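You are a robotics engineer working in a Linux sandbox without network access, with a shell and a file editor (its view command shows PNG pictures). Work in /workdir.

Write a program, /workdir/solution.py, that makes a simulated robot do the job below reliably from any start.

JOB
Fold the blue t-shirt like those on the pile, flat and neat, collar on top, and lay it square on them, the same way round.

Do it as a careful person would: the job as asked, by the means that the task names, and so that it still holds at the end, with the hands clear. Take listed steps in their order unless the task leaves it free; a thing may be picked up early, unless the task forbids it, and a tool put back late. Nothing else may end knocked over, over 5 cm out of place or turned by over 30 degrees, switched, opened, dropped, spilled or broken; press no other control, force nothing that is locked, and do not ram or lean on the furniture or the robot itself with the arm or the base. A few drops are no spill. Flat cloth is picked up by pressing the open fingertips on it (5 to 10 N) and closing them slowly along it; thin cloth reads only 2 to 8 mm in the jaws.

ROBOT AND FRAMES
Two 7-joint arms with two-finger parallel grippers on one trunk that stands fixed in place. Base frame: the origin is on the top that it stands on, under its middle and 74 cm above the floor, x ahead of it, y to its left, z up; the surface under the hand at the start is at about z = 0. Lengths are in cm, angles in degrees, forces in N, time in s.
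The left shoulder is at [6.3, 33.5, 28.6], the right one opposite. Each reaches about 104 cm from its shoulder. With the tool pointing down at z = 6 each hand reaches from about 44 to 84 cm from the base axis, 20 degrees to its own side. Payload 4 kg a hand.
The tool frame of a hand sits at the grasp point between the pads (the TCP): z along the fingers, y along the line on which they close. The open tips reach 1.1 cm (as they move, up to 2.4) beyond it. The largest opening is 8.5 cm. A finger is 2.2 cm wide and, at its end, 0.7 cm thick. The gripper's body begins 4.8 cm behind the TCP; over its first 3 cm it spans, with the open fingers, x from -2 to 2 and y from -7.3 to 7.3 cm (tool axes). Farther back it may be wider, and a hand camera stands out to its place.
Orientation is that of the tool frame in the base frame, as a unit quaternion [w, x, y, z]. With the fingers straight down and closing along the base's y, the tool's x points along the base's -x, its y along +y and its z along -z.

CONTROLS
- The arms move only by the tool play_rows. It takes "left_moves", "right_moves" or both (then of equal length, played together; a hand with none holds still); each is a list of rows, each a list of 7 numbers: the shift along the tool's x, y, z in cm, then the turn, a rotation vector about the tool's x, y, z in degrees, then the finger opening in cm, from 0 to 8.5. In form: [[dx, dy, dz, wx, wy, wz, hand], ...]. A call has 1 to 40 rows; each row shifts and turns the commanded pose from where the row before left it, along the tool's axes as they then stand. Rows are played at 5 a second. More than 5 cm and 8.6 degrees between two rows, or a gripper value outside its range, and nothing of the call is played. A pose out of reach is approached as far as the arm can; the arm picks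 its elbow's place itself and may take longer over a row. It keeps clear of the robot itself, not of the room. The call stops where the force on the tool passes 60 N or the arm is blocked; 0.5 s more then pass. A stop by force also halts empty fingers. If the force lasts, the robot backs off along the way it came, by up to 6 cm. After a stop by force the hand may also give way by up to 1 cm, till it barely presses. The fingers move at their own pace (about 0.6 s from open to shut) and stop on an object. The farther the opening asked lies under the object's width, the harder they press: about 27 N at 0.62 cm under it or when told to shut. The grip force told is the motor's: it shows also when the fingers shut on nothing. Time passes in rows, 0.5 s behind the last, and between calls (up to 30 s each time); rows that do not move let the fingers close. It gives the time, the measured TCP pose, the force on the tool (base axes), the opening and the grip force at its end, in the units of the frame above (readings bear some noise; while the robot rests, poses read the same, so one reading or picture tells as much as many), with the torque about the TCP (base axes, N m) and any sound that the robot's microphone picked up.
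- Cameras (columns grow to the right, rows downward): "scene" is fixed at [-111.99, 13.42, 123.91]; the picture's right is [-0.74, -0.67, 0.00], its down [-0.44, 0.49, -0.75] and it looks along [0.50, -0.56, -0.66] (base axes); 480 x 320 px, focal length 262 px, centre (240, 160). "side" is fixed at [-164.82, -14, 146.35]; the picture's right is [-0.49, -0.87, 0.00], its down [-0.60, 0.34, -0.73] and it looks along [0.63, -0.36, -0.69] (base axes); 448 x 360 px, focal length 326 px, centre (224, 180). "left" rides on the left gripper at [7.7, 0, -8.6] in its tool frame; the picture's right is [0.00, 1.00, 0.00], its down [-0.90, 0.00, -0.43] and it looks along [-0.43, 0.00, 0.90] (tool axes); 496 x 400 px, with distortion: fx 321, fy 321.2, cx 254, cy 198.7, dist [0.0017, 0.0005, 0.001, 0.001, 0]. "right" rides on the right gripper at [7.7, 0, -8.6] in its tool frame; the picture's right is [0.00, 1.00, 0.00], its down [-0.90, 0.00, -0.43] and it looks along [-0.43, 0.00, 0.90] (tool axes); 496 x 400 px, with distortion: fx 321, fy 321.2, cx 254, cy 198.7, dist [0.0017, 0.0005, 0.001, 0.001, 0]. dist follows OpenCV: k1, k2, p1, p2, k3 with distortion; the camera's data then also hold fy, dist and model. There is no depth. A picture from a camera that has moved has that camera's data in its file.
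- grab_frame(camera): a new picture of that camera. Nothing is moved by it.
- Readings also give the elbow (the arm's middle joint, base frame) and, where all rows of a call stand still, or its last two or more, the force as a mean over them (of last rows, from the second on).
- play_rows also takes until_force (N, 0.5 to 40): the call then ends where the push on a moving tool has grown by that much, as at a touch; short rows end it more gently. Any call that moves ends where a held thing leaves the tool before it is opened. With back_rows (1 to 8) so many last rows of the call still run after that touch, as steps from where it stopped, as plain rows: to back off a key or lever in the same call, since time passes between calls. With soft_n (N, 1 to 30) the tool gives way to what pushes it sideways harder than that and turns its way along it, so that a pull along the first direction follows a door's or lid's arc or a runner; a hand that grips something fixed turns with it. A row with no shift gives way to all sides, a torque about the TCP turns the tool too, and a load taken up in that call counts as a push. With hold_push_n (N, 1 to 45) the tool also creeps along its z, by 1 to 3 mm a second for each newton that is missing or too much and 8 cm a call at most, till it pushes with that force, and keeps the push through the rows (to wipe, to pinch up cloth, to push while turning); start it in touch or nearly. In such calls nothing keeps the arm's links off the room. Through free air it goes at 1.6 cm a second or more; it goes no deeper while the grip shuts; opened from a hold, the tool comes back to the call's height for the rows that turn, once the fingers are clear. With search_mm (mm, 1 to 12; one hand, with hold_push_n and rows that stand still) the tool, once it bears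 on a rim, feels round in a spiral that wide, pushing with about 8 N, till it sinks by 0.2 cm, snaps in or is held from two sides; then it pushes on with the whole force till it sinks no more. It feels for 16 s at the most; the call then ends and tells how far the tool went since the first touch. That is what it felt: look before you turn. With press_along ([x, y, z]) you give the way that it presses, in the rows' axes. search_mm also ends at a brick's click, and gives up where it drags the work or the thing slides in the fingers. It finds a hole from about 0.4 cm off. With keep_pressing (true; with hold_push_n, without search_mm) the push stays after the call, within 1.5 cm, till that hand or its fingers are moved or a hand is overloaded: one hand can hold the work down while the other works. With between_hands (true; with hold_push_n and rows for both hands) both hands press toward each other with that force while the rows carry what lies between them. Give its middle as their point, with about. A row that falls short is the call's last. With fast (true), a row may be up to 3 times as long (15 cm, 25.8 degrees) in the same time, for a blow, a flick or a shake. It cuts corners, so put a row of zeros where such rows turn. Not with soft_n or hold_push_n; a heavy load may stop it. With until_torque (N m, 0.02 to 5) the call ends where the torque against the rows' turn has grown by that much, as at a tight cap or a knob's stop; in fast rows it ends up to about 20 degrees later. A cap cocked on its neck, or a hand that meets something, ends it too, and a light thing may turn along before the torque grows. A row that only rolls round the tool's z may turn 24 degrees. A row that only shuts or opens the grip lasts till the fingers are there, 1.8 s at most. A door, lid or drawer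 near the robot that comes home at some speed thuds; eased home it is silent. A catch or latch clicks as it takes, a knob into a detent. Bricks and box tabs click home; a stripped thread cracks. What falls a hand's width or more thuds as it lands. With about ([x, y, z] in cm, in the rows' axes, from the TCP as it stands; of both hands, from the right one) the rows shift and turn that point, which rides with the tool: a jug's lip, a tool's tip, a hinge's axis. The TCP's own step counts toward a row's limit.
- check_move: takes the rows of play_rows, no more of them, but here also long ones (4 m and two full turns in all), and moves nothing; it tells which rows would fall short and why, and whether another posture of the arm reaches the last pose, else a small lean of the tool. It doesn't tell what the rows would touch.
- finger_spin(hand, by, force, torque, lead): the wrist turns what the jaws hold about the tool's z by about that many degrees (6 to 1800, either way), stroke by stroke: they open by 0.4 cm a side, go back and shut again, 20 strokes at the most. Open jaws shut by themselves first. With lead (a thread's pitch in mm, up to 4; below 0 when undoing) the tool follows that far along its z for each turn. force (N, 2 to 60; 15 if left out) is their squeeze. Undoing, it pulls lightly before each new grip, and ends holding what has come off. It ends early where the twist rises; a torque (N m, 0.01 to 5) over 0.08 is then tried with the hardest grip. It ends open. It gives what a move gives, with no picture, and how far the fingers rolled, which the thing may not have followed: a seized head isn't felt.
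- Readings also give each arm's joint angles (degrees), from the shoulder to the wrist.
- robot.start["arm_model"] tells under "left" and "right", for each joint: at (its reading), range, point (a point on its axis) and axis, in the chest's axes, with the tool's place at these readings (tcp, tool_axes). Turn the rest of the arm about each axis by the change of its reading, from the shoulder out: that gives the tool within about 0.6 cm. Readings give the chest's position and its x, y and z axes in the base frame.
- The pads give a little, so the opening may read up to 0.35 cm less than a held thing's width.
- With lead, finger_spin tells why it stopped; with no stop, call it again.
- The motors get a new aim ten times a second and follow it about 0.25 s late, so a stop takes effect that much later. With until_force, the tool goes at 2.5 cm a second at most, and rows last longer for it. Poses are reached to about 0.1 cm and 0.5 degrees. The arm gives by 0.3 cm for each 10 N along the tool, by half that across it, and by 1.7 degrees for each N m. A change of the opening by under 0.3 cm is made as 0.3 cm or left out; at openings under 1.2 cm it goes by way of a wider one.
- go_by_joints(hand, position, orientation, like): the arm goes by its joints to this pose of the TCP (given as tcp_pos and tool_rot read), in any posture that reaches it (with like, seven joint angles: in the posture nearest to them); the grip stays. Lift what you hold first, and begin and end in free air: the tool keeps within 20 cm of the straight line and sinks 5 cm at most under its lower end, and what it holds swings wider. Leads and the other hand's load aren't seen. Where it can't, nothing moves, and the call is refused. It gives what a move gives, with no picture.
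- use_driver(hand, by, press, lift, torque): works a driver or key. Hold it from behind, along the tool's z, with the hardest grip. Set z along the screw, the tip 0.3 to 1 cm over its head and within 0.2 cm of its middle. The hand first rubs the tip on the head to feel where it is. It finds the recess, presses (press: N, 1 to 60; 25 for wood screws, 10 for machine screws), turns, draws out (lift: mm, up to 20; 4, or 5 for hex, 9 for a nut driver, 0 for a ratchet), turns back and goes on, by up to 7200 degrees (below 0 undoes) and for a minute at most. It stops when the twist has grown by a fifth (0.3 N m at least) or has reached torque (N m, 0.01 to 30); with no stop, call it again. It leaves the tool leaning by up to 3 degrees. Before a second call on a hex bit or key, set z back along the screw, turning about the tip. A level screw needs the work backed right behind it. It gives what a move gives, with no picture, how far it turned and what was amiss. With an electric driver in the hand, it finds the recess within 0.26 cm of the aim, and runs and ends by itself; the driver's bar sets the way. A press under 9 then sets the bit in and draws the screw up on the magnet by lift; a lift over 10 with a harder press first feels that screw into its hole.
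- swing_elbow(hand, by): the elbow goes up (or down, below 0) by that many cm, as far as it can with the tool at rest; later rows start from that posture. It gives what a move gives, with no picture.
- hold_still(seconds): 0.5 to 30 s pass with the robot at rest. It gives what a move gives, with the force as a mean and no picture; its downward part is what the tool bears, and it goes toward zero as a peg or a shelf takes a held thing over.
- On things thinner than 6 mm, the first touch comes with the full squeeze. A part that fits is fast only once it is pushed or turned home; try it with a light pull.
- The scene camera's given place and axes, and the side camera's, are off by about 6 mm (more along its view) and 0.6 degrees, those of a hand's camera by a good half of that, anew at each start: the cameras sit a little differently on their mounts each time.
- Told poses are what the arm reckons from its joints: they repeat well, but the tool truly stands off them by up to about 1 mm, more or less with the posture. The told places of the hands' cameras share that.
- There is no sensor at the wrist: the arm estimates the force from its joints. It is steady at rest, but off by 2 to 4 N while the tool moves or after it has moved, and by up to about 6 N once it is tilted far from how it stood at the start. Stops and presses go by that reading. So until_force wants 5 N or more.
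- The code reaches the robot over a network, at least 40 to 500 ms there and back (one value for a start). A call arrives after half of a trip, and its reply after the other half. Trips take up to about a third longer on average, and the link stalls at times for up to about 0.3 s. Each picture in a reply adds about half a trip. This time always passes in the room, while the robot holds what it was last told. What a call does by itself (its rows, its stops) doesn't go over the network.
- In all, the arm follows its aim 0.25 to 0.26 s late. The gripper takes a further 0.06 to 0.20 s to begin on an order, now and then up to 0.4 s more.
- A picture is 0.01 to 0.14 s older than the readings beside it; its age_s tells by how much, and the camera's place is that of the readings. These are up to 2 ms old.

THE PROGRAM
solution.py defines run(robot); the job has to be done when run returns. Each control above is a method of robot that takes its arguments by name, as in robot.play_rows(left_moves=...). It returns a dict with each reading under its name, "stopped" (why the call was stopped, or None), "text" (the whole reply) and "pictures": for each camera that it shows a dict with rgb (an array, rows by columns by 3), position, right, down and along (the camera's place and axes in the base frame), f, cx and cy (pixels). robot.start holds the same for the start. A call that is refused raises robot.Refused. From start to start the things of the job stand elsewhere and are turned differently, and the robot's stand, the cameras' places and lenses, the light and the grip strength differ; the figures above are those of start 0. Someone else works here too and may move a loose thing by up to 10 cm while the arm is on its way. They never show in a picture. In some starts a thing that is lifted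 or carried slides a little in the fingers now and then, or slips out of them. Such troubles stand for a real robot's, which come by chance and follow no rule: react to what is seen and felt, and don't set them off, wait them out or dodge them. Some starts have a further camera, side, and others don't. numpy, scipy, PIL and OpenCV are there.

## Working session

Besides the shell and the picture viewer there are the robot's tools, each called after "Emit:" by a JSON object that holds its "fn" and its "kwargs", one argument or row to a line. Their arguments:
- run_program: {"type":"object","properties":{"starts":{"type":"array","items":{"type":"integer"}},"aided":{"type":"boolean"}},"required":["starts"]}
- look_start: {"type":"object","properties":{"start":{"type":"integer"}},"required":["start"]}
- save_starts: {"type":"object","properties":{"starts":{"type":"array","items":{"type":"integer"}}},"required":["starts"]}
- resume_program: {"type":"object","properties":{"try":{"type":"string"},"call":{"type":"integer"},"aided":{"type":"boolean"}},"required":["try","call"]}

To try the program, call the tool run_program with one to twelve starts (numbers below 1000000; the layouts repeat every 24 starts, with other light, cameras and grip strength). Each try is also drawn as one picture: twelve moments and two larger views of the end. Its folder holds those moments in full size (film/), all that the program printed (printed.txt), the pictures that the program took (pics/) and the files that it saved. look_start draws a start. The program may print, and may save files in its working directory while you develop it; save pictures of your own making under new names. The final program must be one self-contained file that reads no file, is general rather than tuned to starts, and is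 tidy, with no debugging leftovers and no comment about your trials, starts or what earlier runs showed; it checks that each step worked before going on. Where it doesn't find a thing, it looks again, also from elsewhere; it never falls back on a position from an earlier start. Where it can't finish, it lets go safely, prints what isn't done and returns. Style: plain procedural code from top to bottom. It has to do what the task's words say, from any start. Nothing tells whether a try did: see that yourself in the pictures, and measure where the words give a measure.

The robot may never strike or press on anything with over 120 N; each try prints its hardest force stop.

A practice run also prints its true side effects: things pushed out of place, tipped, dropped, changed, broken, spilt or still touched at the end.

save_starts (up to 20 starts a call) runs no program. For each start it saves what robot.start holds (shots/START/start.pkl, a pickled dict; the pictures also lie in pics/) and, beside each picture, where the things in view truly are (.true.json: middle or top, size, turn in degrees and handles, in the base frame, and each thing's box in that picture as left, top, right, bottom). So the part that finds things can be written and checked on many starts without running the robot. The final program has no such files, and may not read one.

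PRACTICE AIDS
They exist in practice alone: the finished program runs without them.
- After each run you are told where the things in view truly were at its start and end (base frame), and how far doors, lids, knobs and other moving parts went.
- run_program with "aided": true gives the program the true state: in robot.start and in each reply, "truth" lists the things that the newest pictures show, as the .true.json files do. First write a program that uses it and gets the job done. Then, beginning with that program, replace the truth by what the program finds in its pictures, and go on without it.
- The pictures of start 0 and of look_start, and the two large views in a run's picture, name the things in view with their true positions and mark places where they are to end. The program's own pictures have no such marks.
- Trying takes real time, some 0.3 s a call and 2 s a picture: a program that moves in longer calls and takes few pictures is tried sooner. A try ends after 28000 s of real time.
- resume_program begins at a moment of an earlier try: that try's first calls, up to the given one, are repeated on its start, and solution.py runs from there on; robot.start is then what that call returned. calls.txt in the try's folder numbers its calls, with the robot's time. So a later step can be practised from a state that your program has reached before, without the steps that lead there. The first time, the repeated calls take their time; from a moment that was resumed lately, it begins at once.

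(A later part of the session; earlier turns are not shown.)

View /workdir/runs/076_start63012/film.png

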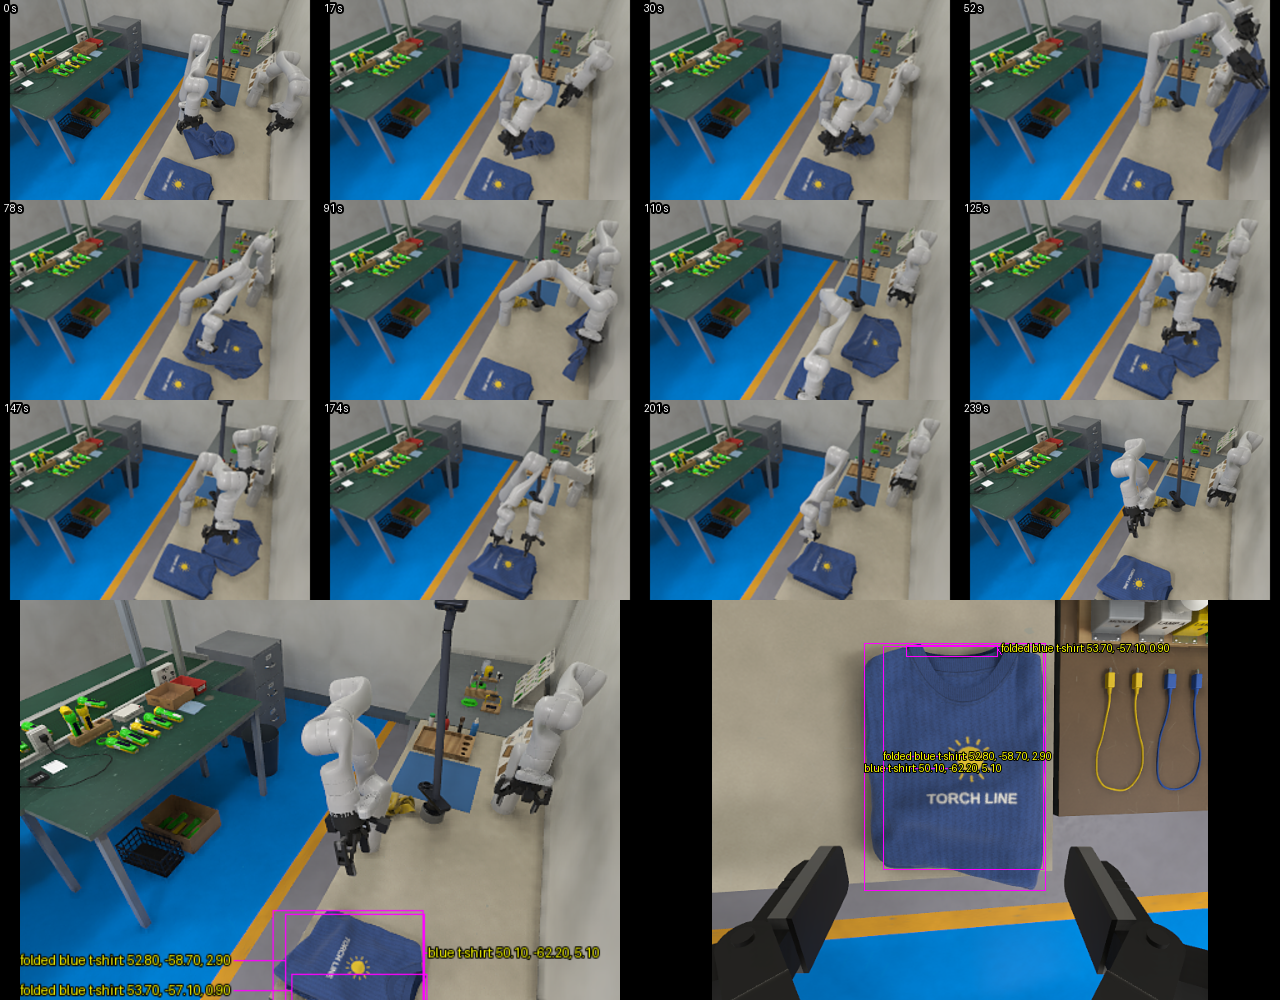

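```bash
cd /workdir && python3 - <<'E'
import cv2,numpy as np
d='runs/076_start63012/pics/'
ims=[cv2.imread(d+n) for n in ('041_left.png','069_right.png','073_left.png','086_left.png','110_right.png','120_right.png')]
cv2.imwrite('v/b.png',np.vstack([np.hstack(ims[:3]),np.hstack(ims[3:])]))
E
```

```text
(no output)
```

View /workdir/v/b.png

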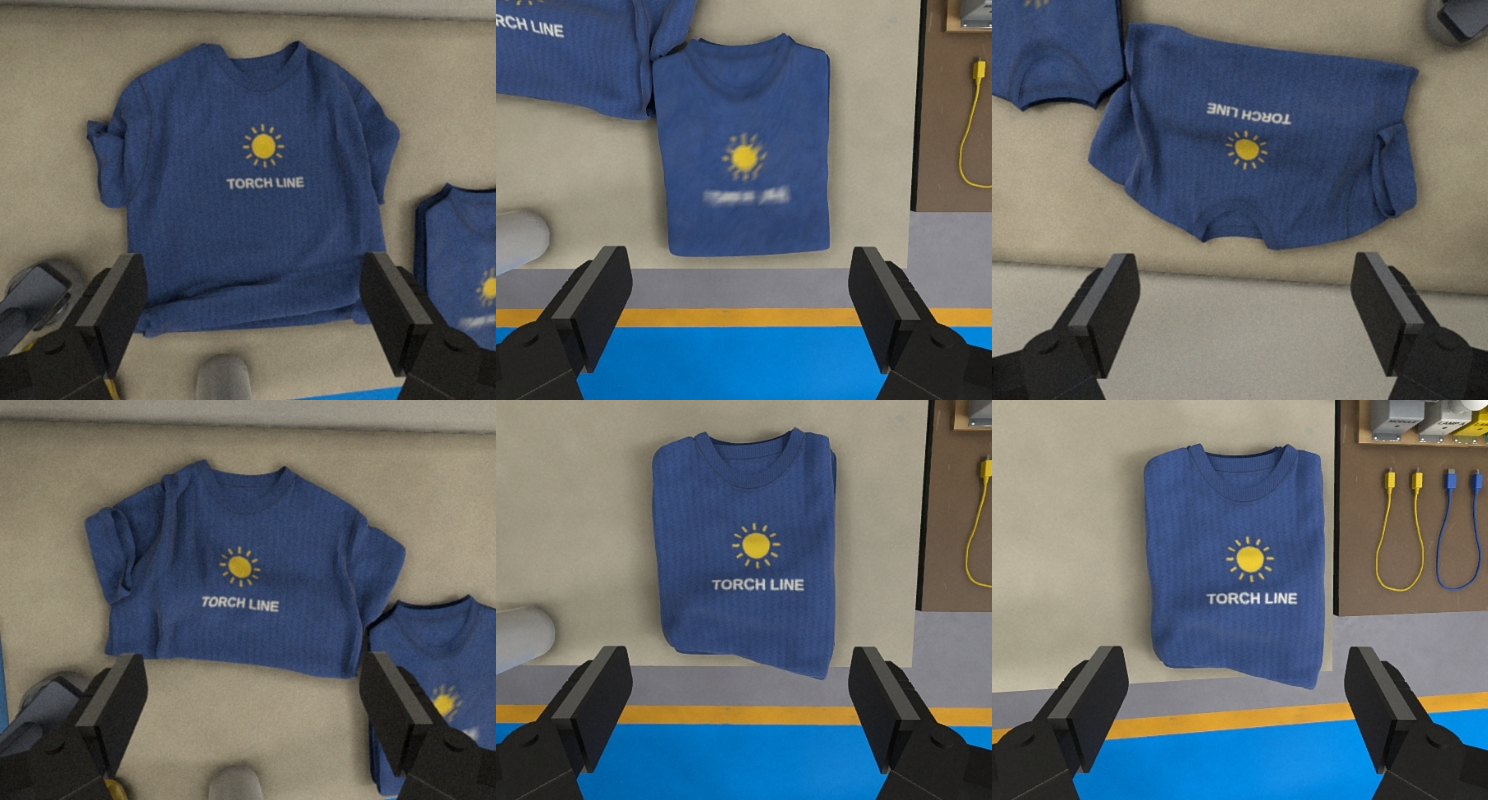

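```bash
cd /workdir && python3 ze.py 076 4 10 63015,63018,63020,63022; md5sum solution.py runs/076_start63022/solution.py; wc -l solution.py; grep -n 'open(\|truth\|dbg\|imwrite\|pickle\|import ' solution.py; grep -n '#' solution.py | cut -c1-150; python3 -m pyflakes solution.py 2>/dev/null; for s in 63013 63014 63015 63016 63017 63018 63019 63020 63021 63022; do echo -n "$s: "; cat runs/076_start$s/printed.txt; echo; done
```

```text
63015 outline beyond the pile: left -0.5 right 2.1 collar 0.8 fold -0.8 | size 30.2 x 37.2
63018 outline beyond the pile: left 1.0 right 0.7 collar -0.6 fold 0.6 | size 30.3 x 37.2
63020 outline beyond the pile: left 1.5 right 0.1 collar 0.2 fold -0.6 | size 30.2 x 36.8
63022 outline beyond the pile: left 0.3 right 1.4 collar 0.8 fold -1.0 | size 30.3 x 37.0
9c0bbeba44c4de3c800b340b92ba9f2f  solution.py
9c0bbeba44c4de3c800b340b92ba9f2f  runs/076_start63022/solution.py
1388 solution.py
12:import cv2
13:import numpy as np
14:from scipy.spatial.distance import cdist
15:from scipy.spatial.transform import Rotation
17:# The robot
22:SIGHT_IN_TOOL = np.array([-0.31, 0.0, 0.95])    # the middle of what the fingers leave of the picture
23:TIP = 2.35                                      # shut fingertips beyond the TCP
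25:LEVEL = np.zeros(2)                             # no lean
26:COLUMN = np.outer([-24, -16, -8, 0], UP)        # an arm's foot, from its shoulder
27:CHANGE = np.array([0.12, 0.12, 0.12, 0.06, 0.06, 0.04])     # weights of a change of pose
30:# Room that the points along an arm keep from the other arm, the wall, the mast and the arms' feet
36:# The table and the shirts
42:PX = 5.0                # pixels per cm in top views
44:# The handling
45:HALF_SPAN = 21.3        # of the hands that hold the hem
46:WAIST_GAP = 5.0         # finger openings that gather two layers of the shirt, and four
48:PLEAT = 1.6             # height of the pleat that a pinch leaves when it is let go
49:PILE_PLAY = 2.2         # the pile is not pushed for less
51:# The hem's distance from the wall and its height while the hanging shirt is laid down
54:# Where the folded shirt is patted, to the left of its collar and below it: all over, then along its thick end
114:# A shirt's frame is its origin and the direction from its collar down; x runs across it, to the left.
124:# ---------------------------------------------------------------- seeing
326:# ---------------------------------------------------------------- moving
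327:# A pose is [x, y, z, lean x, lean y, yaw]: the fingers lean from straight down toward
328:# (lean x, lean y), in degrees, and the yaw is not wrapped, as the wrist has end stops.
413:    # With a straight wrist the elbow may swing anywhere, so near the wall the wrist stays bent.
767:    rubs = [0, 0, 0, 0, 0, 0, 0.15, -0.1, 0.1]      # a row that stood still would wait for the fingers
769:    shorter = 0.07 * np.maximum((gap * (1 - shut) / 2) ** 2 - 4, 0)     # open fingers reach less far
841:        pass    # the fingers are open, and the next move starts from wherever the hands got to
844:# ---------------------------------------------------------------- the job
1087:    let_go(gap=8.5)     # a corner that is twisted round a finger comes off as it opens wide
1190:    costs += 0.01 * (leans - 25 * (x < 0 or y > 0)) ** 2 + 0.05 * over(-10 - leans)     # the wrist stays off the pile
63013: 
63014: 
63015: 
63016: 
63017: 
63018: 
63019: 
63020: 
63021: 
63022: 
```

View /workdir/v/a.png

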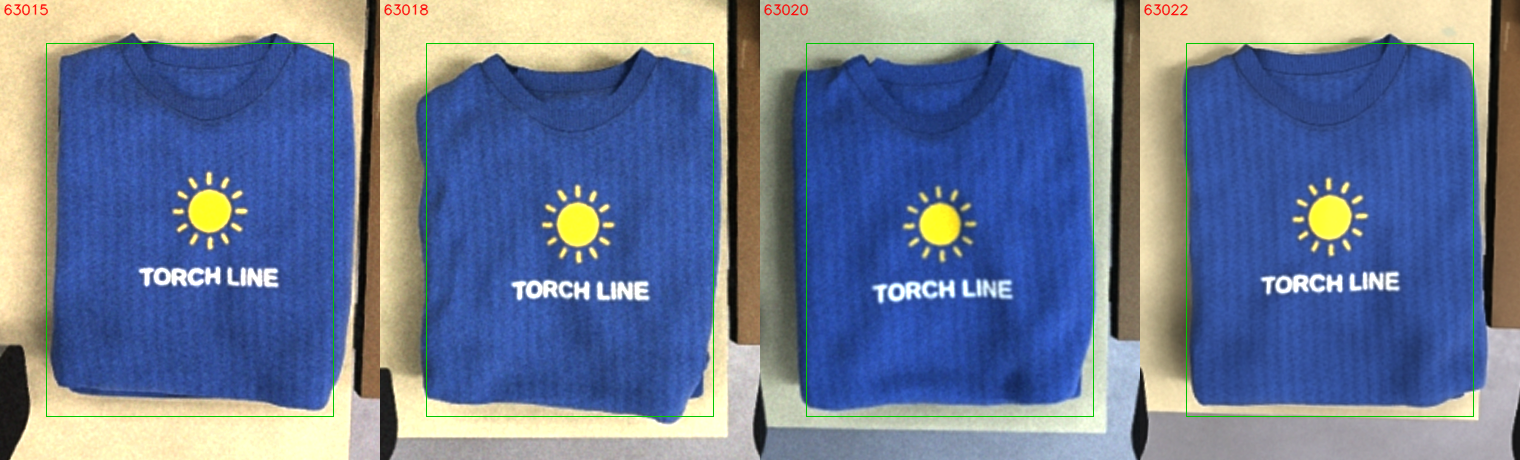

